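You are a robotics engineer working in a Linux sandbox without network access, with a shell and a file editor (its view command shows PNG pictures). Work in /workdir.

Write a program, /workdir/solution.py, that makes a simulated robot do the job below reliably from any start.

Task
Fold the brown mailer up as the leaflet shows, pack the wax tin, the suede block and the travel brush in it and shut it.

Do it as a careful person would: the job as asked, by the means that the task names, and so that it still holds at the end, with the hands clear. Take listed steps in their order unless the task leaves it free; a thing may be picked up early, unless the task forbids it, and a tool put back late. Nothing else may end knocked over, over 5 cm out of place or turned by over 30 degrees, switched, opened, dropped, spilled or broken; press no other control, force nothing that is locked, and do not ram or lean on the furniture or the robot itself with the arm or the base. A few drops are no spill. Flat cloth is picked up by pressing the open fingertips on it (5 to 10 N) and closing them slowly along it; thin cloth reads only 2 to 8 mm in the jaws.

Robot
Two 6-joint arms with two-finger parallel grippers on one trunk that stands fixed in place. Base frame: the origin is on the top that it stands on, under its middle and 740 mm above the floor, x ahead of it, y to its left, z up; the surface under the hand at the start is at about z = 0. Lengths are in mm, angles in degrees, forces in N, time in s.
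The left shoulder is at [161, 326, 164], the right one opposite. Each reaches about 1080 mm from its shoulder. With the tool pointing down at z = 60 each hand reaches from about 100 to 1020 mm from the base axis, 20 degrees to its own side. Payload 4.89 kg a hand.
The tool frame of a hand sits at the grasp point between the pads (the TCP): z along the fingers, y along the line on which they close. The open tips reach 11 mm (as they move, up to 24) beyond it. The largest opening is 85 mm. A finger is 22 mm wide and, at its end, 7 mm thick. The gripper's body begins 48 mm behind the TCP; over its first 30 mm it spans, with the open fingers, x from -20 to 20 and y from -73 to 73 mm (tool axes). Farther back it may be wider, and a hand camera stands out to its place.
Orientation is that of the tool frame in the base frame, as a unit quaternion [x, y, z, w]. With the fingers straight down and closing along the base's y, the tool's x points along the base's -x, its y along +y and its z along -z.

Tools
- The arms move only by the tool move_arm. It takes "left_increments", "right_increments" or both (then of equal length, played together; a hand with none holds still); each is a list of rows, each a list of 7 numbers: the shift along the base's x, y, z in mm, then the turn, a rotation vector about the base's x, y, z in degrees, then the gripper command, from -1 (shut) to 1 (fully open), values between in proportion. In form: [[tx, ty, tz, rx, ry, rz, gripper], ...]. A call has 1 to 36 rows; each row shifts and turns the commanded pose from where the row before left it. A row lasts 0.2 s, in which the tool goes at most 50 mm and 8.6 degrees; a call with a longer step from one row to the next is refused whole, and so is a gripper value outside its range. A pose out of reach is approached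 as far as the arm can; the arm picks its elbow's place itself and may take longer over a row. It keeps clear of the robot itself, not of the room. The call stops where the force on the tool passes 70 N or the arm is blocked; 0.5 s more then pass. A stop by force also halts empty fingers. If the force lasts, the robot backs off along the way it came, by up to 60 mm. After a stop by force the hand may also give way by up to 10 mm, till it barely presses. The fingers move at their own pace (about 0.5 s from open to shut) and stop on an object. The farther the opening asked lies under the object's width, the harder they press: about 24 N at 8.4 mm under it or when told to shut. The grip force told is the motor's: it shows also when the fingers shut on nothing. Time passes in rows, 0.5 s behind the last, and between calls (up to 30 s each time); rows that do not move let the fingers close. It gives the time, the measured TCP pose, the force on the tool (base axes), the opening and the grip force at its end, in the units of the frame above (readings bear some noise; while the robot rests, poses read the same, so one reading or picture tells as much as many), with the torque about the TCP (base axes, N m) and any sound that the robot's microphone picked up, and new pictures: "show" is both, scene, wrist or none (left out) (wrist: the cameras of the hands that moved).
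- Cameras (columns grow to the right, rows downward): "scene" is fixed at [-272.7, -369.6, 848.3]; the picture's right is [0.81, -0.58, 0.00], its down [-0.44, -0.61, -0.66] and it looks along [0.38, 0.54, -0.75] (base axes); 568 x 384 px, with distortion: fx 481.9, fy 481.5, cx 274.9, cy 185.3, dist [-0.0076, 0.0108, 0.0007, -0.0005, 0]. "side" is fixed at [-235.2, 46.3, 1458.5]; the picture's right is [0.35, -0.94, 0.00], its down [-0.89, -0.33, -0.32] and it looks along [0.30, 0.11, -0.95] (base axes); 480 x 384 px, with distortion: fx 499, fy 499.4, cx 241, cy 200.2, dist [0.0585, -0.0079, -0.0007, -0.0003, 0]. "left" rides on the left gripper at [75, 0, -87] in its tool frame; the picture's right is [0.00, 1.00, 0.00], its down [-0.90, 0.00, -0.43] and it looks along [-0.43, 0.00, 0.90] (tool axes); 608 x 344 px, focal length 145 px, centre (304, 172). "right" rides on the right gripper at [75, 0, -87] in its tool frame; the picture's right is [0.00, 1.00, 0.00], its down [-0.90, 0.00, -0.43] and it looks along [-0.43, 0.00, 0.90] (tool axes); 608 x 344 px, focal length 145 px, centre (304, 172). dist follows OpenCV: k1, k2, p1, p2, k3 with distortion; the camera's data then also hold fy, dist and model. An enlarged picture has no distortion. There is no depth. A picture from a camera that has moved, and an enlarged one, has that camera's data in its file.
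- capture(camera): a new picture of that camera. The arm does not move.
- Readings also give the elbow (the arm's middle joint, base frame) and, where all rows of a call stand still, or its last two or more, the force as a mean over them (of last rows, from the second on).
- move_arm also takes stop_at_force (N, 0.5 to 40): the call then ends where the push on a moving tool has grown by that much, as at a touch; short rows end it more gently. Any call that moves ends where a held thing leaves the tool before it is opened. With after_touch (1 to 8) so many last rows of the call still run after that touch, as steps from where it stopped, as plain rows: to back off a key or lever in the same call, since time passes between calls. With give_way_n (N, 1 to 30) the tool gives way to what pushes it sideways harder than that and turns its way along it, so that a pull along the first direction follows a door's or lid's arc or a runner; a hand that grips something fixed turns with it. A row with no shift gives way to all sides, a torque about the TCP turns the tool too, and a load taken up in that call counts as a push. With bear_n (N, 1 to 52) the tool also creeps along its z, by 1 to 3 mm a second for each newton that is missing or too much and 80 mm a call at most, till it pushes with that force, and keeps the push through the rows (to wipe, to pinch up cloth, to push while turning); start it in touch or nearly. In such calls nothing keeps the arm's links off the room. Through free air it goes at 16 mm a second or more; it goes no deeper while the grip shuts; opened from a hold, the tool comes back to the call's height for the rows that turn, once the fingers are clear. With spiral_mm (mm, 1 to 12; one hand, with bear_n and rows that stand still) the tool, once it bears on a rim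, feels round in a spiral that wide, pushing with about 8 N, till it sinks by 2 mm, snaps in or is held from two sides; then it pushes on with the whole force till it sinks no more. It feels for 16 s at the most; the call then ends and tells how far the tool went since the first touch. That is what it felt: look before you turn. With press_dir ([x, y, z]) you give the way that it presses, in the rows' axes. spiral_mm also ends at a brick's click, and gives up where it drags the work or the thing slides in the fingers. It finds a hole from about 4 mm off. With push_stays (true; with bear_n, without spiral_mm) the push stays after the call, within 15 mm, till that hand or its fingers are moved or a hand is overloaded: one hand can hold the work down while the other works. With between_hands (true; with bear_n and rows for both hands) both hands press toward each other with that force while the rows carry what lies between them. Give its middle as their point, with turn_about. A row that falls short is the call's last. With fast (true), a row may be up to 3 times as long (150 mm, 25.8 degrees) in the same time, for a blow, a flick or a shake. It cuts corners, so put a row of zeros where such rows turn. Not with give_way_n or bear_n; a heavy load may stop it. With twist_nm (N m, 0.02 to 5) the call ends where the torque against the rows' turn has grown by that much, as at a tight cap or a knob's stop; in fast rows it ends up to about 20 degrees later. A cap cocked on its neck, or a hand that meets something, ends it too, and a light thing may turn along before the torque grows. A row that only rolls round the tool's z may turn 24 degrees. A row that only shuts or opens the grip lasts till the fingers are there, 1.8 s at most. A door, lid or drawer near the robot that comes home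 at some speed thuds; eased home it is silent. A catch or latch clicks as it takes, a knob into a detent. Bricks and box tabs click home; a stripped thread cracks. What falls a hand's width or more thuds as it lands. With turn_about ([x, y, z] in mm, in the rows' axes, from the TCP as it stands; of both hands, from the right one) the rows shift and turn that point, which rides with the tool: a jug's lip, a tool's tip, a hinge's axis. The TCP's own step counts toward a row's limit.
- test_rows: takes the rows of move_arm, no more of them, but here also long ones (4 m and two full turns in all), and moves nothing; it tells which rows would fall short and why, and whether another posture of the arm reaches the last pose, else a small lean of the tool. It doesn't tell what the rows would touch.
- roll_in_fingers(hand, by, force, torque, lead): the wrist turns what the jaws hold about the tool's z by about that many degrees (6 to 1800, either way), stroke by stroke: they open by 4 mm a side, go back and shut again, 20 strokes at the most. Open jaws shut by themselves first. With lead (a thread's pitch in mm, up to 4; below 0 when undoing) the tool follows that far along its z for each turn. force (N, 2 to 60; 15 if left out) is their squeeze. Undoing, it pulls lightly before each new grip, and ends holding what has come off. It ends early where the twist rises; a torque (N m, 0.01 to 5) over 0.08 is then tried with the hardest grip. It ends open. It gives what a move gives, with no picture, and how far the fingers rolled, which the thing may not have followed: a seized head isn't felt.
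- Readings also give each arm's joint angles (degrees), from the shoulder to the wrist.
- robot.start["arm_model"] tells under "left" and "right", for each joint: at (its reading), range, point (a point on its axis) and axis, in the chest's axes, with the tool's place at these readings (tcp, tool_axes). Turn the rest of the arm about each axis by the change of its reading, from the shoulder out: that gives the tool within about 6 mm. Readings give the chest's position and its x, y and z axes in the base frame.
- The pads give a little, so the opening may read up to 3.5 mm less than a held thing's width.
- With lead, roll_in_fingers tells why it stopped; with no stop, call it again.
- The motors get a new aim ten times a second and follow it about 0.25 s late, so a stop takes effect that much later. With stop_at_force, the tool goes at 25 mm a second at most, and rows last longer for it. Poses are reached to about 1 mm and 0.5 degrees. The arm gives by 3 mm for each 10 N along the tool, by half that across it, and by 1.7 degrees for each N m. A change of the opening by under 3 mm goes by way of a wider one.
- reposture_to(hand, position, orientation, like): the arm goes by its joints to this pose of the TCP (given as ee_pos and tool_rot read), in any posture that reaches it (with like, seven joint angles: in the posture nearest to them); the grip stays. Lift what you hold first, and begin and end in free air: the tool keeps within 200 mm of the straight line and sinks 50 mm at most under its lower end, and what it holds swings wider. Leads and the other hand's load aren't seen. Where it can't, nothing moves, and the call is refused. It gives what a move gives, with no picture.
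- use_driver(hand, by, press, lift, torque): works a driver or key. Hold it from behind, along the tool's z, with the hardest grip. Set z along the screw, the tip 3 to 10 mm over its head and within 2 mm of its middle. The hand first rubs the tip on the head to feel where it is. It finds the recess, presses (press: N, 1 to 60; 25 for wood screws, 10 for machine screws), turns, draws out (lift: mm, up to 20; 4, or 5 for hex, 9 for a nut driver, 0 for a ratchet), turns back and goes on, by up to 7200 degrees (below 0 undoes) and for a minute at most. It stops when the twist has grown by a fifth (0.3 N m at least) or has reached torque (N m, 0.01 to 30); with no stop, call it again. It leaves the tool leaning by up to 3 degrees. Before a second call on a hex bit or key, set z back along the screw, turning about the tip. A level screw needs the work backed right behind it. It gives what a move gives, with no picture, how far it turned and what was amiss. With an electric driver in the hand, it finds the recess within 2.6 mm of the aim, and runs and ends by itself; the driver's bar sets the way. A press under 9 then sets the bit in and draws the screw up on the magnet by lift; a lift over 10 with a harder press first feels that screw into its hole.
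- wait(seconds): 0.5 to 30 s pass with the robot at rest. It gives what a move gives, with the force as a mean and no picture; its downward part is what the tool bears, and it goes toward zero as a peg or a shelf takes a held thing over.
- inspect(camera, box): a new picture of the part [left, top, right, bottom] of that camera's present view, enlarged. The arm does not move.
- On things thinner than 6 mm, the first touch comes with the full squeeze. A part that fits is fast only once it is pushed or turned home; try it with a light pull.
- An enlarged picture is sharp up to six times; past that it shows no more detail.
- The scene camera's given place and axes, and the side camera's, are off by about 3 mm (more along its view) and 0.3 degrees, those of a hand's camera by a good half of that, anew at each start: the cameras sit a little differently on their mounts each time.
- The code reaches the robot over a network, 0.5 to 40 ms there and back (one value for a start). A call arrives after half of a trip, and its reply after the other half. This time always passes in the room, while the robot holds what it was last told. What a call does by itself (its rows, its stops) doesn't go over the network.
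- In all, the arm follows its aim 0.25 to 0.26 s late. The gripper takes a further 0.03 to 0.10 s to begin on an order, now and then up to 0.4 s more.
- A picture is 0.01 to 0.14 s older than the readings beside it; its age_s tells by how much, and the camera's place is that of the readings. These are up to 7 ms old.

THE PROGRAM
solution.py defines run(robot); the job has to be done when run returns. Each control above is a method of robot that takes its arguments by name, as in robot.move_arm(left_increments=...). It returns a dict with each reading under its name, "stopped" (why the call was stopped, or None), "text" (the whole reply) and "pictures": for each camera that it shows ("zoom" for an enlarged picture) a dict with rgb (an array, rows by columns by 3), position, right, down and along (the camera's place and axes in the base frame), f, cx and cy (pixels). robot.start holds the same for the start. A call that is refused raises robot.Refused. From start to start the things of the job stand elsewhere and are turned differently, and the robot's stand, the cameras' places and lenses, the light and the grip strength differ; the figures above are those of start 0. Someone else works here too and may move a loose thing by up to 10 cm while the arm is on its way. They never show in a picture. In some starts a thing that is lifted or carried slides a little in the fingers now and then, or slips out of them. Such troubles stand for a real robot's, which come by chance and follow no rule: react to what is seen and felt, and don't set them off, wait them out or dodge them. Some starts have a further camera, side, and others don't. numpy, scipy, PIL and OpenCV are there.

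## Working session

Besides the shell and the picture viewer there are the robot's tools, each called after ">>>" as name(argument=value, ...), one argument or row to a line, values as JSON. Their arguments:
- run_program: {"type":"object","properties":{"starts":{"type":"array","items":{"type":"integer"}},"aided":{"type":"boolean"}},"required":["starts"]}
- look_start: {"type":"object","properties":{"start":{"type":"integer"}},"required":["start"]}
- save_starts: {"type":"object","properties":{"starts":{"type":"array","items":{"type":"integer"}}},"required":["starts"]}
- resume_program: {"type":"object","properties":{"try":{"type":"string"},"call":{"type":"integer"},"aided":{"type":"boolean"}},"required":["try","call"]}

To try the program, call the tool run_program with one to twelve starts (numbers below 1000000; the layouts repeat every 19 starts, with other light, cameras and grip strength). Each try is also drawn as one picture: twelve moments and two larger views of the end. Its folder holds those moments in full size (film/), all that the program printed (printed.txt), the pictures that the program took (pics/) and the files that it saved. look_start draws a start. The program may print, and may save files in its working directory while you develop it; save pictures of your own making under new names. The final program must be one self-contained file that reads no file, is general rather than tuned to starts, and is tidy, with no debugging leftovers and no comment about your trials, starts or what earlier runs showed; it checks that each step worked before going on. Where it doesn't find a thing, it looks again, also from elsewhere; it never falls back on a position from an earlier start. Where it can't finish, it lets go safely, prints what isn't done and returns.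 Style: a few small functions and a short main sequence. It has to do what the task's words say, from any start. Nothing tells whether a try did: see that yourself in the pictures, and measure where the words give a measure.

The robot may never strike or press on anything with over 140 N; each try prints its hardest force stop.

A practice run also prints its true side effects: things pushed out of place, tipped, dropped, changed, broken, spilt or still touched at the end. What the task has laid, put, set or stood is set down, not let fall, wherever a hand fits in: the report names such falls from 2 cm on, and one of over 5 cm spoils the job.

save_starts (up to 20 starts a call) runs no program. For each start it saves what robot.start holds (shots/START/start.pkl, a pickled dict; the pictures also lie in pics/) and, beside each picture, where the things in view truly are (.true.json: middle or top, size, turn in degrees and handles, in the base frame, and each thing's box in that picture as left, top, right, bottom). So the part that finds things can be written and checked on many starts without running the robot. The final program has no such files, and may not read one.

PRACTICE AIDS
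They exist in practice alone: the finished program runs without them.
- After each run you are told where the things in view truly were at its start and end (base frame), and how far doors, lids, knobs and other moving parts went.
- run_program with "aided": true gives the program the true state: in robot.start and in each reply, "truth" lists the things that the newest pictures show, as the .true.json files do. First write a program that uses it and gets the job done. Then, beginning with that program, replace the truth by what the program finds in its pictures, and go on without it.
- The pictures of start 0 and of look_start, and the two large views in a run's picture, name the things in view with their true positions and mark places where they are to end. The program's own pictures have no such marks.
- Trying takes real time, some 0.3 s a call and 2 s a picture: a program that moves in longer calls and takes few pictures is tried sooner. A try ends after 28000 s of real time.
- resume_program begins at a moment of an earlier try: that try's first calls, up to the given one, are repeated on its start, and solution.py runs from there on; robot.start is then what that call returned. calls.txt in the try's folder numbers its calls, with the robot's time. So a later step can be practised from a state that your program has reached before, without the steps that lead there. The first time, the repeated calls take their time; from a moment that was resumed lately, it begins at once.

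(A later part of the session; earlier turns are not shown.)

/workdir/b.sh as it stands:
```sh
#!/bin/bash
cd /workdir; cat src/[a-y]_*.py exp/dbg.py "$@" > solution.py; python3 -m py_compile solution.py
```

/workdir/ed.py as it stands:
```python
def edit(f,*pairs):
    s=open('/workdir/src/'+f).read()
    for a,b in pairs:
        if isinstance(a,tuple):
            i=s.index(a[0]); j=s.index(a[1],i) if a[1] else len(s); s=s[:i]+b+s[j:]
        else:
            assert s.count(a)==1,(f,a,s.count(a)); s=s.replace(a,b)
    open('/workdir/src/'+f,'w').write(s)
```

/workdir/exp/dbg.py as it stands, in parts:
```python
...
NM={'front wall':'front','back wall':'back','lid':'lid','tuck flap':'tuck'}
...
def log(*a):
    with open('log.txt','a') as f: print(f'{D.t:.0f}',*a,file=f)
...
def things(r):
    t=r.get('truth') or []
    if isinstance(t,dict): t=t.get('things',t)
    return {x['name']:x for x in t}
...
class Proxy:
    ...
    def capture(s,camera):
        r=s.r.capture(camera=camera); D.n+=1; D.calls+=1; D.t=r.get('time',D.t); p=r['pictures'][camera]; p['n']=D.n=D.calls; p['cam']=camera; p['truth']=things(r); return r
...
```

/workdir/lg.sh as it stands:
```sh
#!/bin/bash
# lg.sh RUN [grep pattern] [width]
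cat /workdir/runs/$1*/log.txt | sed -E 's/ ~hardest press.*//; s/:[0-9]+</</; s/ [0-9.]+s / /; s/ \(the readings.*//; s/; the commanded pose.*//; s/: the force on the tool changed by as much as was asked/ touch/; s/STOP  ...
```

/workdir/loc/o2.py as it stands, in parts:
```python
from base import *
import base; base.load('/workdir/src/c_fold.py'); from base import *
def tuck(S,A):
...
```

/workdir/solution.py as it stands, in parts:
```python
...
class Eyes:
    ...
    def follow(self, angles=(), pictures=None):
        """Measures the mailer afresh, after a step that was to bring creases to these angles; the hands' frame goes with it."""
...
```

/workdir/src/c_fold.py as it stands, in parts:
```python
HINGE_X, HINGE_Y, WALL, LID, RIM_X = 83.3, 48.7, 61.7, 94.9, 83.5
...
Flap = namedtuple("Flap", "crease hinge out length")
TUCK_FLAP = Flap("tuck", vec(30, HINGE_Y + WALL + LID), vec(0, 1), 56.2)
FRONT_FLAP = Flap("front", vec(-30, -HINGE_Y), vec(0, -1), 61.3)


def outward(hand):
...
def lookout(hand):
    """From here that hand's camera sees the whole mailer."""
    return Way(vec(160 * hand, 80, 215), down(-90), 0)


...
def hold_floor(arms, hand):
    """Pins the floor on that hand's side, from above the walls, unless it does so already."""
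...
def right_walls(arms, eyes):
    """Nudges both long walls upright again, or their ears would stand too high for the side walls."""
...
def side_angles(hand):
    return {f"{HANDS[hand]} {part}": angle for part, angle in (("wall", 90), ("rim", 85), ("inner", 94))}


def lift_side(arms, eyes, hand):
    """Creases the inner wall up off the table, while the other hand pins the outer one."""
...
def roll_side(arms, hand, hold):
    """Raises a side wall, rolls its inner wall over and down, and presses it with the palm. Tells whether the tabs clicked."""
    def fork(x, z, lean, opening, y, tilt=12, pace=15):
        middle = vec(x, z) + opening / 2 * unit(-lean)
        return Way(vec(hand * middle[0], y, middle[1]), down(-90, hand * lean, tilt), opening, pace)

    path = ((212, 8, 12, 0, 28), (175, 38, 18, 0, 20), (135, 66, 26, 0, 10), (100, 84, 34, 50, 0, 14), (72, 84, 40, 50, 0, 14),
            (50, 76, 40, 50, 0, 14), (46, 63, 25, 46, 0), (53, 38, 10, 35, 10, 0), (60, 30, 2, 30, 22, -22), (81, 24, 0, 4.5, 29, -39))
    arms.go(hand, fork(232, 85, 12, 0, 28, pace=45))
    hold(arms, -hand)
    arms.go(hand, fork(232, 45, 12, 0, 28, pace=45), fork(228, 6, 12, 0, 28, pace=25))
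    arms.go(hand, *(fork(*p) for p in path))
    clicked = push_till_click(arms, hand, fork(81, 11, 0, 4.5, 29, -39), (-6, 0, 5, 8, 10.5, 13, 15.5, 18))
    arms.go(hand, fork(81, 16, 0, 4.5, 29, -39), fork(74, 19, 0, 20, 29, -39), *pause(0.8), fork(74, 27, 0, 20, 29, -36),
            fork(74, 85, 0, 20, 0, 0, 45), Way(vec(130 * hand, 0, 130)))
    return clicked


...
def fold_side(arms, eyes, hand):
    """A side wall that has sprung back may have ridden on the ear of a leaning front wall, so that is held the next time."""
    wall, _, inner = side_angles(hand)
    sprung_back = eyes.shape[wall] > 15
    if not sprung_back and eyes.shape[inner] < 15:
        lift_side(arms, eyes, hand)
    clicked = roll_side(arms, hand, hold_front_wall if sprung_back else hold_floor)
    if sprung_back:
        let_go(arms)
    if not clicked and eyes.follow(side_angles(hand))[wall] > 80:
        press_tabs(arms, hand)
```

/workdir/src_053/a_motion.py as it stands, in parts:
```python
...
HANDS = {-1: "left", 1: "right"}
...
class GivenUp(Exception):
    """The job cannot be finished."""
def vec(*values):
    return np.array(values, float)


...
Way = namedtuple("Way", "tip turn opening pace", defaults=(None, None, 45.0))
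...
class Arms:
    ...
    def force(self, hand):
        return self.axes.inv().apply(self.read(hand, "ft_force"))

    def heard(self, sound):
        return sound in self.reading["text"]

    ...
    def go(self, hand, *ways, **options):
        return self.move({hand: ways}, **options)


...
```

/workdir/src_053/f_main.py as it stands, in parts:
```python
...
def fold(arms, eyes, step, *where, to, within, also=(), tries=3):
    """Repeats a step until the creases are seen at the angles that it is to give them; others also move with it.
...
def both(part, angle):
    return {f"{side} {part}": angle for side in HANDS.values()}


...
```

```bash
cd /workdir && PYTHONPATH=. python3 - <<'E'
from ed import edit
edit('c_fold.py',
("""            fork(74, 85, 0, 20, 0, 0, 45), Way(vec(130 * hand, 0, 130)))
    return clicked
""","""            fork(74, 85, 0, 20, 0, 0, 45), Way(vec(130 * hand, 0, 130)))
    return clicked or arms.heard("click")
"""),
('''    """A side wall that has sprung back may have ridden on the ear of a leaning front wall, so that is held the next time."""
    wall, _, inner = side_angles(hand)
    sprung_back = eyes.shape[wall] > 15
    if not sprung_back and eyes.shape[inner] < 15:
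        lift_side(arms, eyes, hand)
''','''    """A side wall that has sprung back has ridden on the ear of a leaning wall. Then the long walls are
    righted, unless the other side keeps them so, and the front one is held."""
    wall, _, inner = side_angles(hand)
    sprung_back = eyes.shape[wall] > 15
    if not sprung_back and eyes.shape[inner] < 15:
        lift_side(arms, eyes, hand)
    if sprung_back and eyes.shape[f"{HANDS[-hand]} wall"] < 15:
        right_walls(arms, eyes)
'''))
E
cat > exp/front.py <<'E'

import os
START=int(os.getcwd().split('start')[-1])
def peek(tag,arms):
    T={}
    for c in('left','right'): T.update(things(arms.robot.r.capture(camera=c)))
    P={NM[n[13:]]:t['now'] for n,t in T.items() if 'now' in t and n[13:] in NM}
    log('PEEK',tag,[P.get(k) for k in('front','back','right wall','right rim','left wall','left rim')],arms.force(1).round(),arms.force(-1).round())
_roll=roll_side
def roll_side(arms,hand,hold):
    peek('before',arms); r=_roll(arms,hand,hold); peek(('rolled',r),arms); return r
def fold_tray(arms,eyes):
    fold(arms, eyes, fold_back_wall, to={"back": 81, "lid": -38}, within=14, also={"tuck": 40, **both("back ear", -12)}, tries=4)
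    fold(arms, eyes, fold_front_wall, to={"front": 88}, within=14, also=both("front ear", -15))
    for hand in (1, -1):
        fold(arms, eyes, fold_ears, hand, to={f"{HANDS[hand]} {wall} ear": 90 for wall in ("front", "back")}, within=20)
    if START==401: fold(arms, eyes, right_walls, to={"back": 82, "front": 89}, within=8, also={"lid": -36})
    else: hold_floor(arms,-1); arms.go(1,lookout(1)); eyes.shape.update(back=82,front=89,lid=-36)
    for hand in (1, -1):
        fold(arms, eyes, fold_side, hand, to=side_angles(hand), within=14)
    raise GivenUp('exp')
E
./b.sh exp/front.py
```

```text
(no output)
```

>>> run_program(
  starts=[401,419,424,438],
  aided=true,
)

```text
start 401: the program ran to its end; ended at 355 s after 206 calls; force stops 0; side effects: none; picture: runs/054_start401/film.png
truly, at the start (base frame, mm): brown mailer middle [178.0, -49.0, 1.0], turned -85.0 degrees; wax tin middle [40.0, -263.0, 9.0], turned -80.0 degrees; brown mailer inside top [182.0, -48.0, 2.0], turned -85.0 degrees; suede block middle [199.0, 252.0, 8.0], turned -19.0 degrees; travel brush middle [308.0, -275.0, 11.0], turned 135.0 degrees; brown mailer tuck flap middle [410.0, -28.0, 1.0], turned to -0.0 degrees (shut 90.0, open 0.0); brown mailer lid middle [336.0, -35.0, 1.0], turned to -0.0 degrees (shut 90.0, open 0.0); brown mailer left lid wing middle [327.0, 65.0, 1.0], turned to 0.0 degrees (shut 90.0, open 0.0); brown mailer right lid wing middle [345.0, -135.0, 1.0], turned to 0.0 degrees (shut 90.0, open 0.0)
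truly, at the end (base frame, mm): brown mailer middle [250.0, -18.0, 1.0], turned -84.0 degrees; wax tin middle [40.0, -263.0, 9.0], turned -80.0 degrees; brown mailer inside top [254.0, -17.0, 2.0], turned -84.0 degrees; suede block middle [279.0, 280.0, 8.0], turned -45.0 degrees; travel brush middle [341.0, -299.0, 11.0], turned -90.0 degrees; brown mailer right wall top middle [258.0, -101.0, 63.0], turned to 87.0 degrees (shut 90.0, open 0.0); brown mailer left wall top middle [241.0, 65.0, 63.0], turned to 90.0 degrees (shut 90.0, open 0.0); brown mailer left lid wing middle [328.0, 91.0, 97.0], turned to 0.2 degrees (shut 90.0, open 0.0); brown mailer right lid wing middle [348.0, -109.0, 97.0], turned to 0.3 degrees (shut 90.0, open 0.0); brown mailer lid middle [338.0, -9.0, 97.0], turned to -37.1 degrees (shut 90.0, open 0.0); brown mailer right inner wall middle [258.0, -98.0, 33.0], turned to 92.3 degrees (shut 90.0, open 0.0); brown mailer right outer wall middle [258.0, -103.0, 32.0], turned to 89.5 degrees (shut 90.0, open 0.0); brown mailer right front ear middle [230.0, -104.0, 31.0], turned to 89.4 degrees (shut 90.0, open 0.0); brown mailer right back ear middle [289.0, -98.0, 33.0], turned to 89.4 degrees (shut 90.0, open 0.0); brown mailer left outer wall middle [241.0, 68.0, 32.0], turned to 89.5 degrees (shut 90.0, open 0.0); brown mailer left inner wall middle [241.0, 63.0, 33.0], turned to 89.3 degrees (shut 90.0, open 0.0)
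truly, parts that move: brown mailer tuck flap turns from 90 (shut) to 0 (open) degrees: -0 at the start, -0 to 60.3 on the way, 39.4 at the end; brown mailer lid turns from 90 (shut) to 0 (open) degrees: -0 at the start, -75.9 to 4.8 on the way, -37.1 at the end; brown mailer left lid wing turns from 90 (shut) to 0 (open) degrees: 0 at the start, 0 to 0.3 on the way, 0.2 at the end; brown mailer right lid wing turns from 90 (shut) to 0 (open) degrees: 0 at the start, 0 to 0.4 on the way, 0.3 at the end; brown mailer right back ear turns from 90 (shut) to 0 (open) degrees: 0 at the start, -27.7 to 147.3 on the way, 89.4 at the end; brown mailer left back ear turns from 90 (shut) to 0 (open) degrees: 0 at the start, -27.7 to 144.6 on the way, 89.4 at the end; brown mailer right outer wall turns from 90 (shut) to 0 (open) degrees: -0 at the start, -0.1 to 90.4 on the way, 89.5 at the end; brown mailer right wall top turns from 90 (shut) to 0 (open) degrees: -0 at the start, -0 to 88.2 on the way, 87 at the end
Not finished: exp

start 419: the program ran to its end; ended at 452 s after 287 calls; force stops 0; side effects: none; picture: runs/054_start419/film.png
truly, at the start (base frame, mm): brown mailer middle [132.0, 63.0, 1.0], turned -86.0 degrees; brown mailer inside top [136.0, 63.0, 2.0], turned -86.0 degrees; travel brush middle [289.0, -278.0, 11.0], turned 122.0 degrees; mailer leaflet middle [493.0, 354.0, 133.0], turned -77.0 degrees; brown mailer tuck flap middle [364.0, 80.0, 1.0], turned to -0.0 degrees (shut 90.0, open 0.0); brown mailer left lid wing middle [283.0, 175.0, 1.0], turned to 0.0 degrees (shut 90.0, open 0.0); brown mailer lid middle [290.0, 74.0, 1.0], turned to -0.0 degrees (shut 90.0, open 0.0); brown mailer right lid wing middle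 [297.0, -26.0, 1.0], turned to 0.0 degrees (shut 90.0, open 0.0); brown mailer left back ear middle [202.0, 173.0, 1.0], turned to 0.0 degrees (shut 90.0, open 0.0); brown mailer back wall middle [211.0, 69.0, 1.0], turned to -0.0 degrees (shut 90.0, open 0.0); brown mailer right back ear middle [217.0, -36.0, 1.0], turned to 0.0 degrees (shut 90.0, open 0.0)
truly, at the end (base frame, mm): brown mailer middle [240.0, -12.0, 1.0], turned -85.0 degrees; wax tin middle [81.0, -286.0, 9.0], turned -180.0 degrees; brown mailer inside top [244.0, -12.0, 2.0], turned -85.0 degrees; suede block middle [347.0, 285.0, 8.0], turned 134.0 degrees; travel brush middle [339.0, -299.0, 11.0], turned 90.0 degrees; brown mailer right lid wing middle [361.0, -102.0, 84.0], turned to 0.3 degrees (shut 90.0, open 0.0); brown mailer left lid wing middle [344.0, 98.0, 84.0], turned to 0.2 degrees (shut 90.0, open 0.0); brown mailer tuck flap middle [403.0, 2.0, 134.0], turned to 34.9 degrees (shut 90.0, open 0.0); brown mailer right back ear middle [287.0, -92.0, 36.0], turned to 89.9 degrees (shut 90.0, open 0.0); brown mailer lid middle [352.0, -2.0, 83.0], turned to -36.2 degrees (shut 90.0, open 0.0); brown mailer left back ear middle [273.0, 75.0, 36.0], turned to 89.7 degrees (shut 90.0, open 0.0); brown mailer right inner wall middle [256.0, -192.0, 12.0], turned to 19.2 degrees (shut 90.0, open 0.0); brown mailer right front ear middle [213.0, -96.0, 34.0], turned to 95.1 degrees (shut 90.0, open 0.0); brown mailer right wall top middle [253.0, -162.0, 1.0], turned to 0.9 degrees (shut 90.0, open 0.0); brown mailer right outer wall middle [251.0, -129.0, 1.0], turned to 0.0 degrees (shut 90.0, open 0.0); brown mailer left inner wall middle [225.0, 170.0, 1.0], turned to -0.0 degrees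 (shut 90.0, open 0.0)
truly, parts that move: brown mailer tuck flap turns from 90 (shut) to 0 (open) degrees: -0 at the start, -0 to 58.5 on the way, 34.9 at the end; brown mailer left lid wing turns from 90 (shut) to 0 (open) degrees: 0 at the start, 0 to 0.3 on the way, 0.2 at the end; brown mailer lid turns from 90 (shut) to 0 (open) degrees: -0 at the start, -72.2 to 4.2 on the way, -36.2 at the end; brown mailer right lid wing turns from 90 (shut) to 0 (open) degrees: 0 at the start, 0 to 0.5 on the way, 0.3 at the end; brown mailer left back ear turns from 90 (shut) to 0 (open) degrees: 0 at the start, -24.2 to 149.9 on the way, 89.7 at the end; brown mailer back wall turns from 90 (shut) to 0 (open) degrees: -0 at the start, -0.1 to 148 on the way, 67.8 at the end; brown mailer right back ear turns from 90 (shut) to 0 (open) degrees: 0 at the start, -24.2 to 150.6 on the way, 89.9 at the end; brown mailer right inner wall turns from 90 (shut) to 0 (open) degrees: -0 at the start, -0.8 to 67.1 on the way, 19.2 at the end
Not finished: the right wall crease stands at 0 instead of 90 degrees, the right rim crease stands at 1 instead of 85 degrees, the right inner crease stands at 17 instead of 94 degrees

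start 424: the program ran to its end; ended at 380 s after 243 calls; force stops 0; side effects: none; picture: runs/054_start424/film.png
truly, at the start (base frame, mm): brown mailer middle [163.0, -5.0, 1.0], turned -83.0 degrees; wax tin middle [376.0, -193.0, 9.0], turned -117.0 degrees; brown mailer inside top [167.0, -5.0, 2.0], turned -83.0 degrees; suede block middle [61.0, 273.0, 8.0], turned -143.0 degrees; travel brush middle [38.0, -258.0, 11.0], turned -72.0 degrees; brown mailer right lid wing middle [333.0, -85.0, 1.0], turned to 0.0 degrees (shut 90.0, open 0.0); brown mailer tuck flap middle [395.0, 24.0, 1.0], turned to -0.0 degrees (shut 90.0, open 0.0); brown mailer right back ear middle [254.0, -99.0, 1.0], turned to 0.0 degrees (shut 90.0, open 0.0); brown mailer right inner wall middle [186.0, -187.0, 1.0], turned to -0.0 degrees (shut 90.0, open 0.0); brown mailer lid middle [320.0, 14.0, 1.0], turned to -0.0 degrees (shut 90.0, open 0.0); brown mailer right wall top middle [182.0, -155.0, 1.0], turned to -0.0 degrees (shut 90.0, open 0.0); brown mailer left lid wing middle [308.0, 114.0, 1.0], turned to 0.0 degrees (shut 90.0, open 0.0); brown mailer right outer wall middle [178.0, -122.0, 1.0], turned to -0.0 degrees (shut 90.0, open 0.0); brown mailer back wall middle [242.0, 4.0, 1.0], turned to -0.0 degrees (shut 90.0, open 0.0)
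truly, at the end (base frame, mm): brown mailer middle [245.0, -13.0, 1.0], turned -84.0 degrees; wax tin middle [339.0, -279.0, 9.0], turned -117.0 degrees; brown mailer inside top [249.0, -13.0, 2.0], turned -84.0 degrees; suede block middle [61.0, 273.0, 8.0], turned -143.0 degrees; travel brush middle [38.0, -258.0, 11.0], turned -72.0 degrees; brown mailer right lid wing middle [352.0, -104.0, 93.0], turned to 0.3 degrees (shut 90.0, open 0.0); brown mailer left lid wing middle [332.0, 96.0, 93.0], turned to 0.2 degrees (shut 90.0, open 0.0); brown mailer tuck flap middle [384.0, 1.0, 150.0], turned to 36.0 degrees (shut 90.0, open 0.0); brown mailer lid middle [342.0, -4.0, 92.0], turned to -39.1 degrees (shut 90.0, open 0.0); brown mailer right back ear middle [287.0, -93.0, 34.0], turned to 89.4 degrees (shut 90.0, open 0.0); brown mailer left back ear middle [270.0, 73.0, 34.0], turned to 89.2 degrees (shut 90.0, open 0.0); brown mailer right front ear middle [216.0, -102.0, 36.0], turned to 86.0 degrees (shut 90.0, open 0.0); brown mailer right wall top middle [260.0, -163.0, 1.0], turned to 0.7 degrees (shut 90.0, open 0.0); brown mailer right inner wall middle [264.0, -195.0, 1.0], turned to -0.7 degrees (shut 90.0, open 0.0); brown mailer right outer wall middle [257.0, -130.0, 1.0], turned to -0.0 degrees (shut 90.0, open 0.0); brown mailer left front ear middle [199.0, 65.0, 36.0], turned to 90.8 degrees (shut 90.0, open 0.0)
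truly, parts that move: brown mailer right lid wing turns from 90 (shut) to 0 (open) degrees: 0 at the start, 0 to 0.4 on the way, 0.3 at the end; brown mailer tuck flap turns from 90 (shut) to 0 (open) degrees: -0 at the start, -0 to 58.4 on the way, 36 at the end; brown mailer right back ear turns from 90 (shut) to 0 (open) degrees: 0 at the start, -26.1 to 151.7 on the way, 89.4 at the end; brown mailer right inner wall turns from 90 (shut) to 0 (open) degrees: -0 at the start, -1 to -0 on the way, -0.7 at the end; brown mailer lid turns from 90 (shut) to 0 (open) degrees: -0 at the start, -74.4 to 4.3 on the way, -39.1 at the end; brown mailer right wall top turns from 90 (shut) to 0 (open) degrees: -0 at the start, -0 to 1.1 on the way, 0.7 at the end; brown mailer left lid wing turns from 90 (shut) to 0 (open) degrees: 0 at the start, 0 to 0.3 on the way, 0.2 at the end; brown mailer right outer wall turns from 90 (shut) to 0 (open) degrees: -0 at the start, -0 to 0.5 on the way, -0 at the end
Not finished: the right wall crease stands at -1 instead of 90 degrees, the right rim crease stands at 12 instead of 85 degrees, the right inner crease stands at -11 instead of 94 degrees

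start 438: the program ran to its end; ended at 431 s after 265 calls; force stops 1, the hardest at 70 N; side effects: none; picture: runs/054_start438/film.png
truly, at the start (base frame, mm): brown mailer middle [132.0, 63.0, 1.0], turned -86.0 degrees; wax tin middle [81.0, -286.0, 9.0], turned -180.0 degrees; brown mailer inside top [136.0, 63.0, 2.0], turned -86.0 degrees; suede block middle [24.0, 269.0, 8.0], turned 140.0 degrees; travel brush middle [289.0, -278.0, 11.0], turned 122.0 degrees; mailer leaflet middle [493.0, 354.0, 133.0], turned -77.0 degrees; brown mailer tuck flap middle [365.0, 80.0, 1.0], turned to -0.0 degrees (shut 90.0, open 0.0); brown mailer lid middle [290.0, 74.0, 1.0], turned to -0.0 degrees (shut 90.0, open 0.0); brown mailer left lid wing middle [283.0, 175.0, 1.0], turned to 0.0 degrees (shut 90.0, open 0.0); brown mailer right lid wing middle [297.0, -26.0, 1.0], turned to 0.0 degrees (shut 90.0, open 0.0)
truly, at the end (base frame, mm): brown mailer middle [240.0, -11.0, 1.0], turned -88.0 degrees; wax tin middle [81.0, -286.0, 9.0], turned -180.0 degrees; brown mailer inside top [244.0, -11.0, 2.0], turned -88.0 degrees; suede block middle [344.0, 282.0, 8.0], turned 136.0 degrees; travel brush middle [341.0, -298.0, 11.0], turned 90.0 degrees; brown mailer left lid wing middle [348.0, 93.0, 81.0], turned to 0.2 degrees (shut 90.0, open 0.0); brown mailer right lid wing middle [355.0, -108.0, 81.0], turned to 0.3 degrees (shut 90.0, open 0.0); brown mailer right inner wall middle [244.0, -110.0, 64.0], turned to 71.1 degrees (shut 90.0, open 0.0); brown mailer right wall top middle [245.0, -138.0, 50.0], turned to 38.0 degrees (shut 90.0, open 0.0); brown mailer tuck flap middle [405.0, -5.0, 127.0], turned to 39.8 degrees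 (shut 90.0, open 0.0); brown mailer right back ear middle [281.0, -94.0, 35.0], turned to 88.0 degrees (shut 90.0, open 0.0); brown mailer left back ear middle [275.0, 74.0, 35.0], turned to 89.0 degrees (shut 90.0, open 0.0); brown mailer lid middle [351.0, -7.0, 81.0], turned to -45.0 degrees (shut 90.0, open 0.0); brown mailer right outer wall middle [244.0, -117.0, 24.0], turned to 48.7 degrees (shut 90.0, open 0.0); brown mailer right front ear middle [211.0, -96.0, 33.0], turned to 87.7 degrees (shut 90.0, open 0.0); brown mailer left front ear middle [205.0, 72.0, 33.0], turned to 88.7 degrees (shut 90.0, open 0.0)
truly, parts that move: brown mailer tuck flap turns from 90 (shut) to 0 (open) degrees: -0 at the start, -0 to 59.9 on the way, 39.8 at the end; brown mailer lid turns from 90 (shut) to 0 (open) degrees: -0 at the start, -80.5 to 4.6 on the way, -45 at the end; brown mailer left lid wing turns from 90 (shut) to 0 (open) degrees: 0 at the start, 0 to 0.3 on the way, 0.2 at the end; brown mailer right lid wing turns from 90 (shut) to 0 (open) degrees: 0 at the start, 0 to 0.4 on the way, 0.3 at the end; brown mailer left back ear turns from 90 (shut) to 0 (open) degrees: 0 at the start, -37.2 to 147.9 on the way, 89 at the end; brown mailer back wall turns from 90 (shut) to 0 (open) degrees: -0 at the start, -0.1 to 152.3 on the way, 71.3 at the end; brown mailer right back ear turns from 90 (shut) to 0 (open) degrees: 0 at the start, -37.2 to 151.3 on the way, 88 at the end; brown mailer right inner wall turns from 90 (shut) to 0 (open) degrees: -0 at the start, -0 to 127.5 on the way, 71.1 at the end
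Not finished: the right wall crease stands at 47 instead of 90 degrees, the right rim crease stands at 52 instead of 85 degrees
```

```bash
cd /workdir && for s in 419 424 438; do echo == $s; ./lg.sh 054_start$s 'PEEK|FAIL|SEE (lift_flap|fold_side|look_over|fold<)' 170 | awk '$1>215' | head -40; done
```

```text
== 419
221 SEE fold<fold_tray p118 [244 -18 -87] 172/177 err[-0.   0.2 -0.2] Rfe=90(95) Rbe=90(90)
255 SEE fold<fold_tray p133 [244 -18 -87] 191/199 err[-0.3  0.1 -0.6] Lfe=90(91) Lbe=90(90)
266 SEE lift_flap<lift_side p142 [231 0 -83] 29/33 err[-19.9 -11.7   3.2] front=89(76) back=82(68) Ri=2(-0)
275 SEE lift_flap<lift_side p149 [231 -0 -83] 31/40 err[-19.5 -12.4   3.9] front=89(76) back=82(68) Ri=-1(-1)
283 SEE lift_flap<lift_side p156 [231 -0 -83] 29/39 err[-19.7 -12.6   3.8] front=89(76) back=82(68) Ri=-3(-1)
292 SEE lift_flap<lift_side p163 [231 -1 -83] 33/42 err[-19.1 -12.5   4. ] front=89(76) back=82(68) Ri=-1(-1)
300 SEE lift_flap<lift_side p170 [231 -1 -83] 30/40 err[-19.  -12.6   3.9] front=89(76) back=82(68) Ri=-2(-1)
309 SEE lift_flap<lift_side p177 [231 -1 -83] 28/40 err[-19.4 -12.7   3.9] front=89(76) back=82(68) Ri=-4(-1)
309 FAILED lift_flap<lift_side the right inner flap would not lift
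319 SEE look_over<fold p184 [246 -18 -87] 370/410 err[0.3 0.3 0.1] Rw=-1(-0) Rr=0(1) Ri=0(-1)
329 SEE lift_flap<lift_side p192 [246 -18 -87] 17/26 err[0.1 0.5 0.1] front=89(76) back=82(68) Ri=0(-1)
338 SEE lift_flap<lift_side p199 [246 -18 -87] 19/27 err[0.1 0.5 0.1] front=89(76) back=82(68) Ri=0(22)
347 SEE lift_flap<lift_side p206 [246 -18 -87] 14/29 err[-0.4  0.6  0.1] front=89(76) back=82(68) Ri=0(24)
355 SEE lift_flap<lift_side p213 [246 -18 -87] 14/32 err[-0.4  0.3  0.1] front=89(76) back=82(68) Ri=0(25)
364 SEE lift_flap<lift_side p220 [246 -18 -87] 17/28 err[-0.4 -0.2  0.1] front=89(76) back=82(68) Ri=0(26)
374 SEE lift_flap<lift_side p227 [246 -18 -87] 17/27 err[-0.6 -0.2  0.1] front=89(76) back=82(68) Ri=0(27)
374 FAILED lift_flap<lift_side the right inner flap would not lift
385 SEE look_over<fold p234 [246 -16 -87] 367/408 err[0.6 0.1 0.2] Rw=-3(-0) Rr=45(1) Ri=-16(27)
394 SEE lift_flap<lift_side p242 [246 -16 -87] 13/27 err[0.4 0.1 0.2] front=89(76) back=82(68) Rr=45(1) Ri=-16(27)
403 SEE lift_flap<lift_side p249 [228 -10 -79] 21/32 err[ -9.8 -16.    8.2] front=89(76) back=82(68) Rr=45(1) Ri=-6(27)
412 SEE lift_flap<lift_side p256 [228 -8 -79] 26/34 err[-11.  -15.7   7.8] front=89(76) back=82(68) Rr=45(1) Ri=-8(30)
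421 SEE lift_flap<lift_side p263 [229 -11 -81] 41/53 err[ -5.5 -12.    3.5] front=89(76) back=82(68) Rr=45(1) Ri=-44(11)
430 SEE lift_flap<lift_side p270 [230 -13 -82] 42/53 err[ -3.2 -10.9   3.2] front=89(76) back=82(68) Rr=45(1) Ri=-40(10)
438 SEE lift_flap<lift_side p277 [220 -4 -77] 21/29 err[-14.2 -17.9   7.8] front=89(76) back=82(68) Rr=45(1) Ri=-15(19)
438 FAILED lift_flap<lift_side the right inner flap would not lift
449 SEE look_over<fold p284 [241 -12 -85] 369/410 err[-0.1  0.6 -0.2] Rw=0(0) Rr=1(1) Ri=17(19)
== 424
228 SEE fold<fold_tray p121 [244 -19 -87] 188/194 err[ 0.4  0.5 -0.1] Lfe=90(91) Lbe=90(89)
239 SEE lift_flap<lift_side p130 [228 -5 -82] 33/35 err[-16.  -12.7   4.5] front=89(78) back=82(69) Ri=2(0)
248 SEE lift_flap<lift_side p137 [229 -5 -82] 34/40 err[-16.3 -12.6   4.5] front=89(78) back=82(69) Ri=-1(-1)
256 SEE lift_flap<lift_side p144 [229 -5 -82] 35/40 err[-16.3 -12.5   4.4] front=89(78) back=82(69) Ri=-0(-1)
265 SEE lift_flap<lift_side p151 [229 -5 -82] 34/40 err[-16.4 -12.5   4.4] front=89(78) back=82(69) Ri=-1(-1)
273 SEE lift_flap<lift_side p158 [229 -4 -82] 36/41 err[-16.5 -12.5   4.3] front=89(78) back=82(69) Ri=1(-1)
282 SEE lift_flap<lift_side p165 [229 -5 -82] 36/40 err[-16.4 -12.5   4.3] front=89(78) back=82(69) Ri=-0(-1)
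282 FAILED lift_flap<lift_side the right inner flap would not lift
292 SEE look_over<fold p172 [243 -18 -87] 376/429 err[ 1.3 -0.3  0.2] Rw=-1(-0) Rr=0(1) Ri=0(-1)
302 SEE lift_flap<lift_side p180 [224 -14 -77] 21/29 err[ -6.5 -17.9   9.7] front=89(78) back=82(69) Ri=33(-1)
302 PEEK before [77.8, 69.3, 0.3, 1.1, None, None] [-1.  0.  1.] [-10.  -1.  31.]
328 PEEK ('rolled', False) [69.9, 80.1, None, None, 0.5, -0.0] [-0. -0. -1.] [-2. -0. 25.]
328 SEE fold_side<fold p198 [248 -15 -84] 123/136 err[-0.3  1.   0.3] front=89(70) Rw=-2 Rr=83 Ri=92
328 SEE fold<fold_tray p200 [247 -15 -84] 150/159 err[-0.4  0.6  0.1] front=89(70) Rw=0 Rr=-15 Ri=17
340 SEE look_over<fold p206 [245 -15 -84] 360/415 err[0.8 0.  0.2] Rw=-0(0) Rr=-20(1) Ri=20(-1)
340 PEEK before [None, None, 0.1, 0.7, None, None] [ 0. -1.  0.] [-0.  1. -0.]
366 PEEK ('rolled', False) [71.2, 79.0, None, None, 0.2, -0.0] [-0. -0. -0.] [-2. -1. 23.]
366 SEE fold_side<fold p224 [246 -14 -84] 153/162 err[0.3 0.7 0.1] front=89(71) Rw=-1 Rr=-15 Ri=17
366 SEE fold<fold_tray p226 [246 -14 -84] 153/162 err[0.1 0.7 0.1] front=89(71) Rw=-0 Rr=-30 Ri=34
378 SEE look_over<fold p232 [245 -14 -84] 368/414 err[ 1.  -0.   0.1] Rw=-1(-0) Rr=12(1) Ri=-11(-1)
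== 438
221 SEE fold<fold_tray p116 [245 -18 -84] 166/173 err[0.  0.3 0.4] Rfe=90(96) Rbe=90(90)
256 SEE fold<fold_tray p131 [245 -18 -84] 196/205 err[ 0.  -0.   0.4] Lfe=90(89) Lbe=90(90)
268 SEE lift_flap<lift_side p140 [245 -18 -84] 18/21 err[ 0.1 -0.3  0.4] front=89(76) back=82(70) Ri=0(-0)
277 SEE lift_flap<lift_side p147 [221 -14 -74] 25/34 err[ -9.8 -22.    9.8] front=89(76) back=82(70) Ri=31(19)
277 PEEK before [75.9, 69.7, 0.3, 0.6, None, None] [ 0. -1.  0.] [-5. -2. 30.]
289 FAILED roll_side<roll_side stopped in row 4 (left hand): the force on the tool passed its limit at 70 N
299 SEE look_over<fold p162 [236 6 -85] 324/400 err[ 0.4 -0.5  0.2] Rw=-2(-0) Rr=78(-0) Ri=2(19)
335 SEE lift_flap<lift_side p188 [239 -15 -90] 20/23 err[-0.2 -1.  -0. ] back=82(73) lid=-36(-45) Rr=78(1) Ri=2(19)
343 SEE lift_flap<lift_side p195 [239 -15 -90] 20/22 err[-0.2 -1.  -0. ] back=82(73) lid=-36(-45) Rr=78(1) Ri=2(22)
352 SEE lift_flap<lift_side p202 [239 -15 -90] 20/22 err[-0.2 -0.5 -0. ] back=82(73) lid=-36(-45) Rr=78(1) Ri=2(24)
360 SEE lift_flap<lift_side p209 [239 -15 -90] 20/23 err[-0.2 -0.5 -0. ] back=82(73) lid=-36(-45) Rr=78(1) Ri=2(25)
369 SEE lift_flap<lift_side p216 [239 -15 -90] 20/23 err[-0.2 -0.5 -0. ] back=82(73) lid=-36(-45) Rr=78(1) Ri=2(26)
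378 SEE lift_flap<lift_side p223 [239 -15 -90] 20/25 err[-0.2 -1.  -0. ] back=82(73) lid=-36(-45) Rr=78(1) Ri=2(28)
378 FAILED lift_flap<lift_side the right inner flap would not lift
388 SEE look_over<fold p230 [237 -12 -90] 445/468 err[-0.3 -0.7  0.1] lid=-36(-45) Rw=-1 Rr=1 Ri=32(28)
388 PEEK before [None, None, None, None, None, -0.0] [-0. -0. -0.] [ 1.  1. -0.]
416 PEEK ('rolled', False) [80.3, 71.3, None, 38.1, 0.4, -0.0] [-1.  0. -0.] [-3.  1. 23.]
416 SEE fold_side<fold p248 [237 -11 -89] 226/278 err[-0.9 -3.7 -1. ] back=82(71) lid=-36(-45) Rw=46 Rr=64(38) Ri=94(71)
416 SEE fold<fold_tray p250 [237 -9 -89] 200/252 err[-2.6 -3.6 -1.1] back=82(71) lid=-36(-45) Rw=44 Rr=73(38) Ri=94(71)
428 SEE look_over<fold p256 [239 -11 -88] 427/513 err[-0.3 -0.9 -0.5] lid=-36(-45) Rw=47(49) Rr=52(38) Ri=93(71)
```

```bash
cd /workdir && PYTHONPATH=. python3 - <<'E'
from ed import edit
edit('c_fold.py',
('''    wall, _, inner = side_angles(hand)
    sprung_back = eyes.shape[wall] > 15
    if not sprung_back and eyes.shape[inner] < 15:
        lift_side(arms, eyes, hand)
    if sprung_back and eyes.shape[f"{HANDS[-hand]} wall"] < 15:
        right_walls(arms, eyes)
''','''    wall = f"{HANDS[hand]} wall"
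    sprung_back = eyes.shape[wall] > 15
    if not sprung_back:
        eyes.shape.update(dict.fromkeys(side_angles(hand), 0))
        lift_side(arms, eyes, hand)
    elif eyes.shape[f"{HANDS[-hand]} wall"] < 15:
        right_walls(arms, eyes)
        eyes.follow(UPRIGHT)
'''),
('''FRONT_FLAP = Flap("front", vec(-30, -HINGE_Y), vec(0, -1), 61.3)
''','''FRONT_FLAP = Flap("front", vec(-30, -HINGE_Y), vec(0, -1), 61.3)
UPRIGHT = {"back": 82, "front": 89}
'''))
edit('f_main.py',
('to={"back": 82, "front": 89}, within=8','to=UPRIGHT, within=8'),
('to=side_angles(hand), within=14)','to=side_angles(hand), within=14, also=UPRIGHT, tries=4)'))
E
sed -i 's/; eyes.shape.update(back=82,front=89,lid=-36)//; s/to=side_angles(hand), within=14)/to=side_angles(hand), within=14, also=UPRIGHT, tries=4)/' exp/front.py; ./b.sh exp/front.py; tail -12 solution.py
```

```text
def roll_side(arms,hand,hold):
    peek('before',arms); r=_roll(arms,hand,hold); peek(('rolled',r),arms); return r
def fold_tray(arms,eyes):
    fold(arms, eyes, fold_back_wall, to={"back": 81, "lid": -38}, within=14, also={"tuck": 40, **both("back ear", -12)}, tries=4)
    fold(arms, eyes, fold_front_wall, to={"front": 88}, within=14, also=both("front ear", -15))
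    for hand in (1, -1):
        fold(arms, eyes, fold_ears, hand, to={f"{HANDS[hand]} {wall} ear": 90 for wall in ("front", "back")}, within=20)
    if START==401: fold(arms, eyes, right_walls, to={"back": 82, "front": 89}, within=8, also={"lid": -36})
    else: hold_floor(arms,-1); arms.go(1,lookout(1))
    for hand in (1, -1):
        fold(arms, eyes, fold_side, hand, to=side_angles(hand), within=14, also=UPRIGHT, tries=4)
    raise GivenUp('exp')
```

>>> run_program(
  starts=[419,424,443],
  aided=true,
)

```text
start 419: the program ran to its end; ended at 899 s after 581 calls; force stops 0; side effects: none; picture: runs/055_start419/film.png
truly, at the start (base frame, mm): brown mailer middle [132.0, 63.0, 1.0], turned -86.0 degrees; brown mailer inside top [136.0, 63.0, 2.0], turned -86.0 degrees; travel brush middle [289.0, -278.0, 11.0], turned 122.0 degrees; mailer leaflet middle [493.0, 354.0, 133.0], turned -77.0 degrees; brown mailer tuck flap middle [364.0, 80.0, 1.0], turned to -0.0 degrees (shut 90.0, open 0.0); brown mailer left lid wing middle [283.0, 175.0, 1.0], turned to 0.0 degrees (shut 90.0, open 0.0); brown mailer lid middle [290.0, 74.0, 1.0], turned to -0.0 degrees (shut 90.0, open 0.0); brown mailer right lid wing middle [297.0, -26.0, 1.0], turned to 0.0 degrees (shut 90.0, open 0.0); brown mailer left back ear middle [202.0, 173.0, 1.0], turned to 0.0 degrees (shut 90.0, open 0.0); brown mailer back wall middle [211.0, 69.0, 1.0], turned to -0.0 degrees (shut 90.0, open 0.0); brown mailer right back ear middle [217.0, -36.0, 1.0], turned to 0.0 degrees (shut 90.0, open 0.0)
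truly, at the end (base frame, mm): brown mailer middle [244.0, 72.0, 1.0], turned -128.0 degrees; wax tin middle [81.0, -286.0, 9.0], turned -180.0 degrees; brown mailer inside top [247.0, 70.0, 2.0], turned -128.0 degrees; suede block middle [341.0, 282.0, 8.0], turned -180.0 degrees; travel brush middle [339.0, -298.0, 11.0], turned 90.0 degrees; brown mailer right front ear middle [118.0, 39.0, 1.0], turned to 0.0 degrees (shut 90.0, open 0.0); brown mailer right outer wall middle [171.0, -19.0, 1.0], turned to 0.0 degrees (shut 90.0, open 0.0); brown mailer right wall top middle [150.0, -45.0, 1.0], turned to -0.0 degrees (shut 90.0, open 0.0); brown mailer right inner wall middle [130.0, -71.0, 1.0], turned to -0.0 degrees (shut 90.0, open 0.0); brown mailer front wall middle [182.0, 122.0, 1.0], turned to 0.0 degrees (shut 90.0, open 0.0); brown mailer right back ear middle [240.0, -58.0, 1.0], turned to 0.2 degrees (shut 90.0, open 0.0); brown mailer back wall middle [306.0, 23.0, 1.0], turned to 0.0 degrees (shut 90.0, open 0.0); brown mailer left front ear middle [248.0, 203.0, 1.0], turned to 0.0 degrees (shut 90.0, open 0.0); mailer leaflet middle [493.0, 354.0, 133.0], turned -77.0 degrees; brown mailer right lid wing middle [305.0, -105.0, 1.0], turned to 0.1 degrees (shut 90.0, open 0.0); brown mailer left outer wall middle [316.0, 164.0, 1.0], turned to 0.0 degrees (shut 90.0, open 0.0)
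truly, parts that move: brown mailer tuck flap turns from 90 (shut) to 0 (open) degrees: -0 at the start, -0 to -0 on the way, 0 at the end; brown mailer left lid wing turns from 90 (shut) to 0 (open) degrees: 0 at the start, 0 to 0.1 on the way, 0.1 at the end; brown mailer lid turns from 90 (shut) to 0 (open) degrees: -0 at the start, -0.1 to -0 on the way, -0 at the end; brown mailer right lid wing turns from 90 (shut) to 0 (open) degrees: 0 at the start, 0 to 0.1 on the way, 0.1 at the end; brown mailer left back ear turns from 90 (shut) to 0 (open) degrees: 0 at the start, 0 to 0.2 on the way, 0.2 at the end; brown mailer back wall turns from 90 (shut) to 0 (open) degrees: -0 at the start, -0 to -0 on the way, 0 at the end; brown mailer right back ear turns from 90 (shut) to 0 (open) degrees: 0 at the start, 0 to 0.2 on the way, 0.2 at the end; brown mailer right inner wall turns from 90 (shut) to 0 (open) degrees: -0 at the start, -0 to -0 on the way, -0 at the end
Not finished: the blank could not be brought to the work spot

start 424: the program ran to its end; ended at 466 s after 295 calls; force stops 0; side effects: none; picture: runs/055_start424/film.png
truly, at the start (base frame, mm): brown mailer middle [163.0, -5.0, 1.0], turned -83.0 degrees; wax tin middle [376.0, -193.0, 9.0], turned -117.0 degrees; brown mailer inside top [167.0, -5.0, 2.0], turned -83.0 degrees; suede block middle [61.0, 273.0, 8.0], turned -143.0 degrees; travel brush middle [38.0, -258.0, 11.0], turned -72.0 degrees; brown mailer right lid wing middle [333.0, -85.0, 1.0], turned to 0.0 degrees (shut 90.0, open 0.0); brown mailer tuck flap middle [395.0, 24.0, 1.0], turned to -0.0 degrees (shut 90.0, open 0.0); brown mailer right back ear middle [254.0, -99.0, 1.0], turned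 to 0.0 degrees (shut 90.0, open 0.0); brown mailer right inner wall middle [186.0, -187.0, 1.0], turned to -0.0 degrees (shut 90.0, open 0.0); brown mailer lid middle [320.0, 14.0, 1.0], turned to -0.0 degrees (shut 90.0, open 0.0); brown mailer right wall top middle [182.0, -155.0, 1.0], turned to -0.0 degrees (shut 90.0, open 0.0); brown mailer left lid wing middle [308.0, 114.0, 1.0], turned to 0.0 degrees (shut 90.0, open 0.0); brown mailer right outer wall middle [178.0, -122.0, 1.0], turned to -0.0 degrees (shut 90.0, open 0.0); brown mailer back wall middle [242.0, 4.0, 1.0], turned to -0.0 degrees (shut 90.0, open 0.0)
truly, at the end (base frame, mm): brown mailer middle [252.0, -15.0, 1.0], turned -85.0 degrees; wax tin middle [339.0, -280.0, 9.0], turned -118.0 degrees; brown mailer inside top [256.0, -15.0, 2.0], turned -85.0 degrees; suede block middle [61.0, 273.0, 8.0], turned -143.0 degrees; travel brush middle [38.0, -258.0, 11.0], turned -72.0 degrees; brown mailer right wall top middle [259.0, -99.0, 63.0], turned to 85.3 degrees (shut 90.0, open 0.0); brown mailer left wall top middle [246.0, 68.0, 63.0], turned to 86.6 degrees (shut 90.0, open 0.0); brown mailer left lid wing middle [334.0, 92.0, 96.0], turned to 0.2 degrees (shut 90.0, open 0.0); brown mailer right lid wing middle [350.0, -108.0, 96.0], turned to 0.3 degrees (shut 90.0, open 0.0); brown mailer lid middle [342.0, -8.0, 96.0], turned to -37.2 degrees (shut 90.0, open 0.0); brown mailer right inner wall middle [259.0, -96.0, 33.0], turned to 94.0 degrees (shut 90.0, open 0.0); brown mailer right outer wall middle [259.0, -101.0, 32.0], turned to 89.5 degrees (shut 90.0, open 0.0); brown mailer right back ear middle [290.0, -96.0, 33.0], turned to 89.6 degrees (shut 90.0, open 0.0);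 brown mailer right front ear middle [231.0, -101.0, 31.0], turned to 89.4 degrees (shut 90.0, open 0.0); brown mailer left outer wall middle [245.0, 70.0, 32.0], turned to 89.5 degrees (shut 90.0, open 0.0); brown mailer left inner wall middle [246.0, 65.0, 33.0], turned to 92.7 degrees (shut 90.0, open 0.0)
truly, parts that move: brown mailer right lid wing turns from 90 (shut) to 0 (open) degrees: 0 at the start, 0 to 0.4 on the way, 0.3 at the end; brown mailer tuck flap turns from 90 (shut) to 0 (open) degrees: -0 at the start, -0 to 58.9 on the way, 40.8 at the end; brown mailer right back ear turns from 90 (shut) to 0 (open) degrees: 0 at the start, -26.9 to 150.1 on the way, 89.6 at the end; brown mailer right inner wall turns from 90 (shut) to 0 (open) degrees: -0 at the start, -0 to 125.8 on the way, 94 at the end; brown mailer lid turns from 90 (shut) to 0 (open) degrees: -0 at the start, -75.4 to 4.3 on the way, -37.2 at the end; brown mailer right wall top turns from 90 (shut) to 0 (open) degrees: -0 at the start, -0 to 87.9 on the way, 85.3 at the end; brown mailer left lid wing turns from 90 (shut) to 0 (open) degrees: 0 at the start, 0 to 0.3 on the way, 0.2 at the end; brown mailer right outer wall turns from 90 (shut) to 0 (open) degrees: -0 at the start, -0 to 90.4 on the way, 89.5 at the end
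Not finished: exp

start 443: the program ran to its end; ended at 505 s after 300 calls; force stops 0; side effects: none; picture: runs/055_start443/film.png
truly, at the start (base frame, mm): brown mailer middle [163.0, -5.0, 1.0], turned -83.0 degrees; wax tin middle [376.0, -194.0, 9.0], turned -117.0 degrees; brown mailer inside top [167.0, -5.0, 2.0], turned -83.0 degrees; suede block middle [61.0, 273.0, 8.0], turned -143.0 degrees; travel brush middle [38.0, -258.0, 11.0], turned -72.0 degrees; brown mailer tuck flap middle [395.0, 24.0, 1.0], turned to -0.0 degrees (shut 90.0, open 0.0); brown mailer left lid wing middle [308.0, 114.0, 1.0], turned to 0.0 degrees (shut 90.0, open 0.0); brown mailer lid middle [320.0, 14.0, 1.0], turned to -0.0 degrees (shut 90.0, open 0.0); brown mailer right lid wing middle [333.0, -86.0, 1.0], turned to 0.0 degrees (shut 90.0, open 0.0)
truly, at the end (base frame, mm): brown mailer middle [258.0, -13.0, 1.0], turned -85.0 degrees; wax tin middle [339.0, -281.0, 9.0], turned -117.0 degrees; brown mailer inside top [262.0, -12.0, 2.0], turned -85.0 degrees; suede block middle [61.0, 273.0, 8.0], turned -143.0 degrees; travel brush middle [38.0, -258.0, 11.0], turned -72.0 degrees; brown mailer left lid wing middle [344.0, 95.0, 94.0], turned to 0.2 degrees (shut 90.0, open 0.0); brown mailer right lid wing middle [361.0, -105.0, 94.0], turned to 0.3 degrees (shut 90.0, open 0.0); brown mailer right inner wall middle [266.0, -109.0, 64.0], turned to 67.9 degrees (shut 90.0, open 0.0); brown mailer tuck flap middle [391.0, -1.0, 153.0], turned to 39.5 degrees (shut 90.0, open 0.0); brown mailer right wall top middle [269.0, -138.0, 51.0], turned to 42.4 degrees (shut 90.0, open 0.0); brown mailer lid middle [352.0, -5.0, 94.0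], turned to -38.0 degrees (shut 90.0, open 0.0); brown mailer right back ear middle [298.0, -94.0, 33.0], turned to 86.1 degrees (shut 90.0, open 0.0); brown mailer left back ear middle [283.0, 74.0, 33.0], turned to 88.9 degrees (shut 90.0, open 0.0); brown mailer right outer wall middle [267.0, -118.0, 25.0], turned to 50.1 degrees (shut 90.0, open 0.0); brown mailer right front ear middle [237.0, -98.0, 31.0], turned to 89.4 degrees (shut 90.0, open 0.0); brown mailer left front ear middle [223.0, 67.0, 31.0], turned to 92.4 degrees (shut 90.0, open 0.0)
truly, parts that move: brown mailer tuck flap turns from 90 (shut) to 0 (open) degrees: -0 at the start, -0 to 58.2 on the way, 39.5 at the end; brown mailer left lid wing turns from 90 (shut) to 0 (open) degrees: 0 at the start, 0 to 0.3 on the way, 0.2 at the end; brown mailer lid turns from 90 (shut) to 0 (open) degrees: -0 at the start, -75.5 to 4.4 on the way, -38 at the end; brown mailer right lid wing turns from 90 (shut) to 0 (open) degrees: 0 at the start, 0 to 0.4 on the way, 0.3 at the end; brown mailer left back ear turns from 90 (shut) to 0 (open) degrees: 0 at the start, -27 to 149 on the way, 88.9 at the end; brown mailer right back ear turns from 90 (shut) to 0 (open) degrees: 0 at the start, -27 to 145.9 on the way, 86.1 at the end; brown mailer right wall top turns from 90 (shut) to 0 (open) degrees: -0 at the start, -0 to 84.8 on the way, 42.4 at the end; brown mailer right inner wall turns from 90 (shut) to 0 (open) degrees: -0 at the start, -0 to 125.6 on the way, 67.9 at the end
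Not finished: the right wall crease stands at 49 instead of 90 degrees, the right rim crease stands at 53 instead of 85 degrees
```

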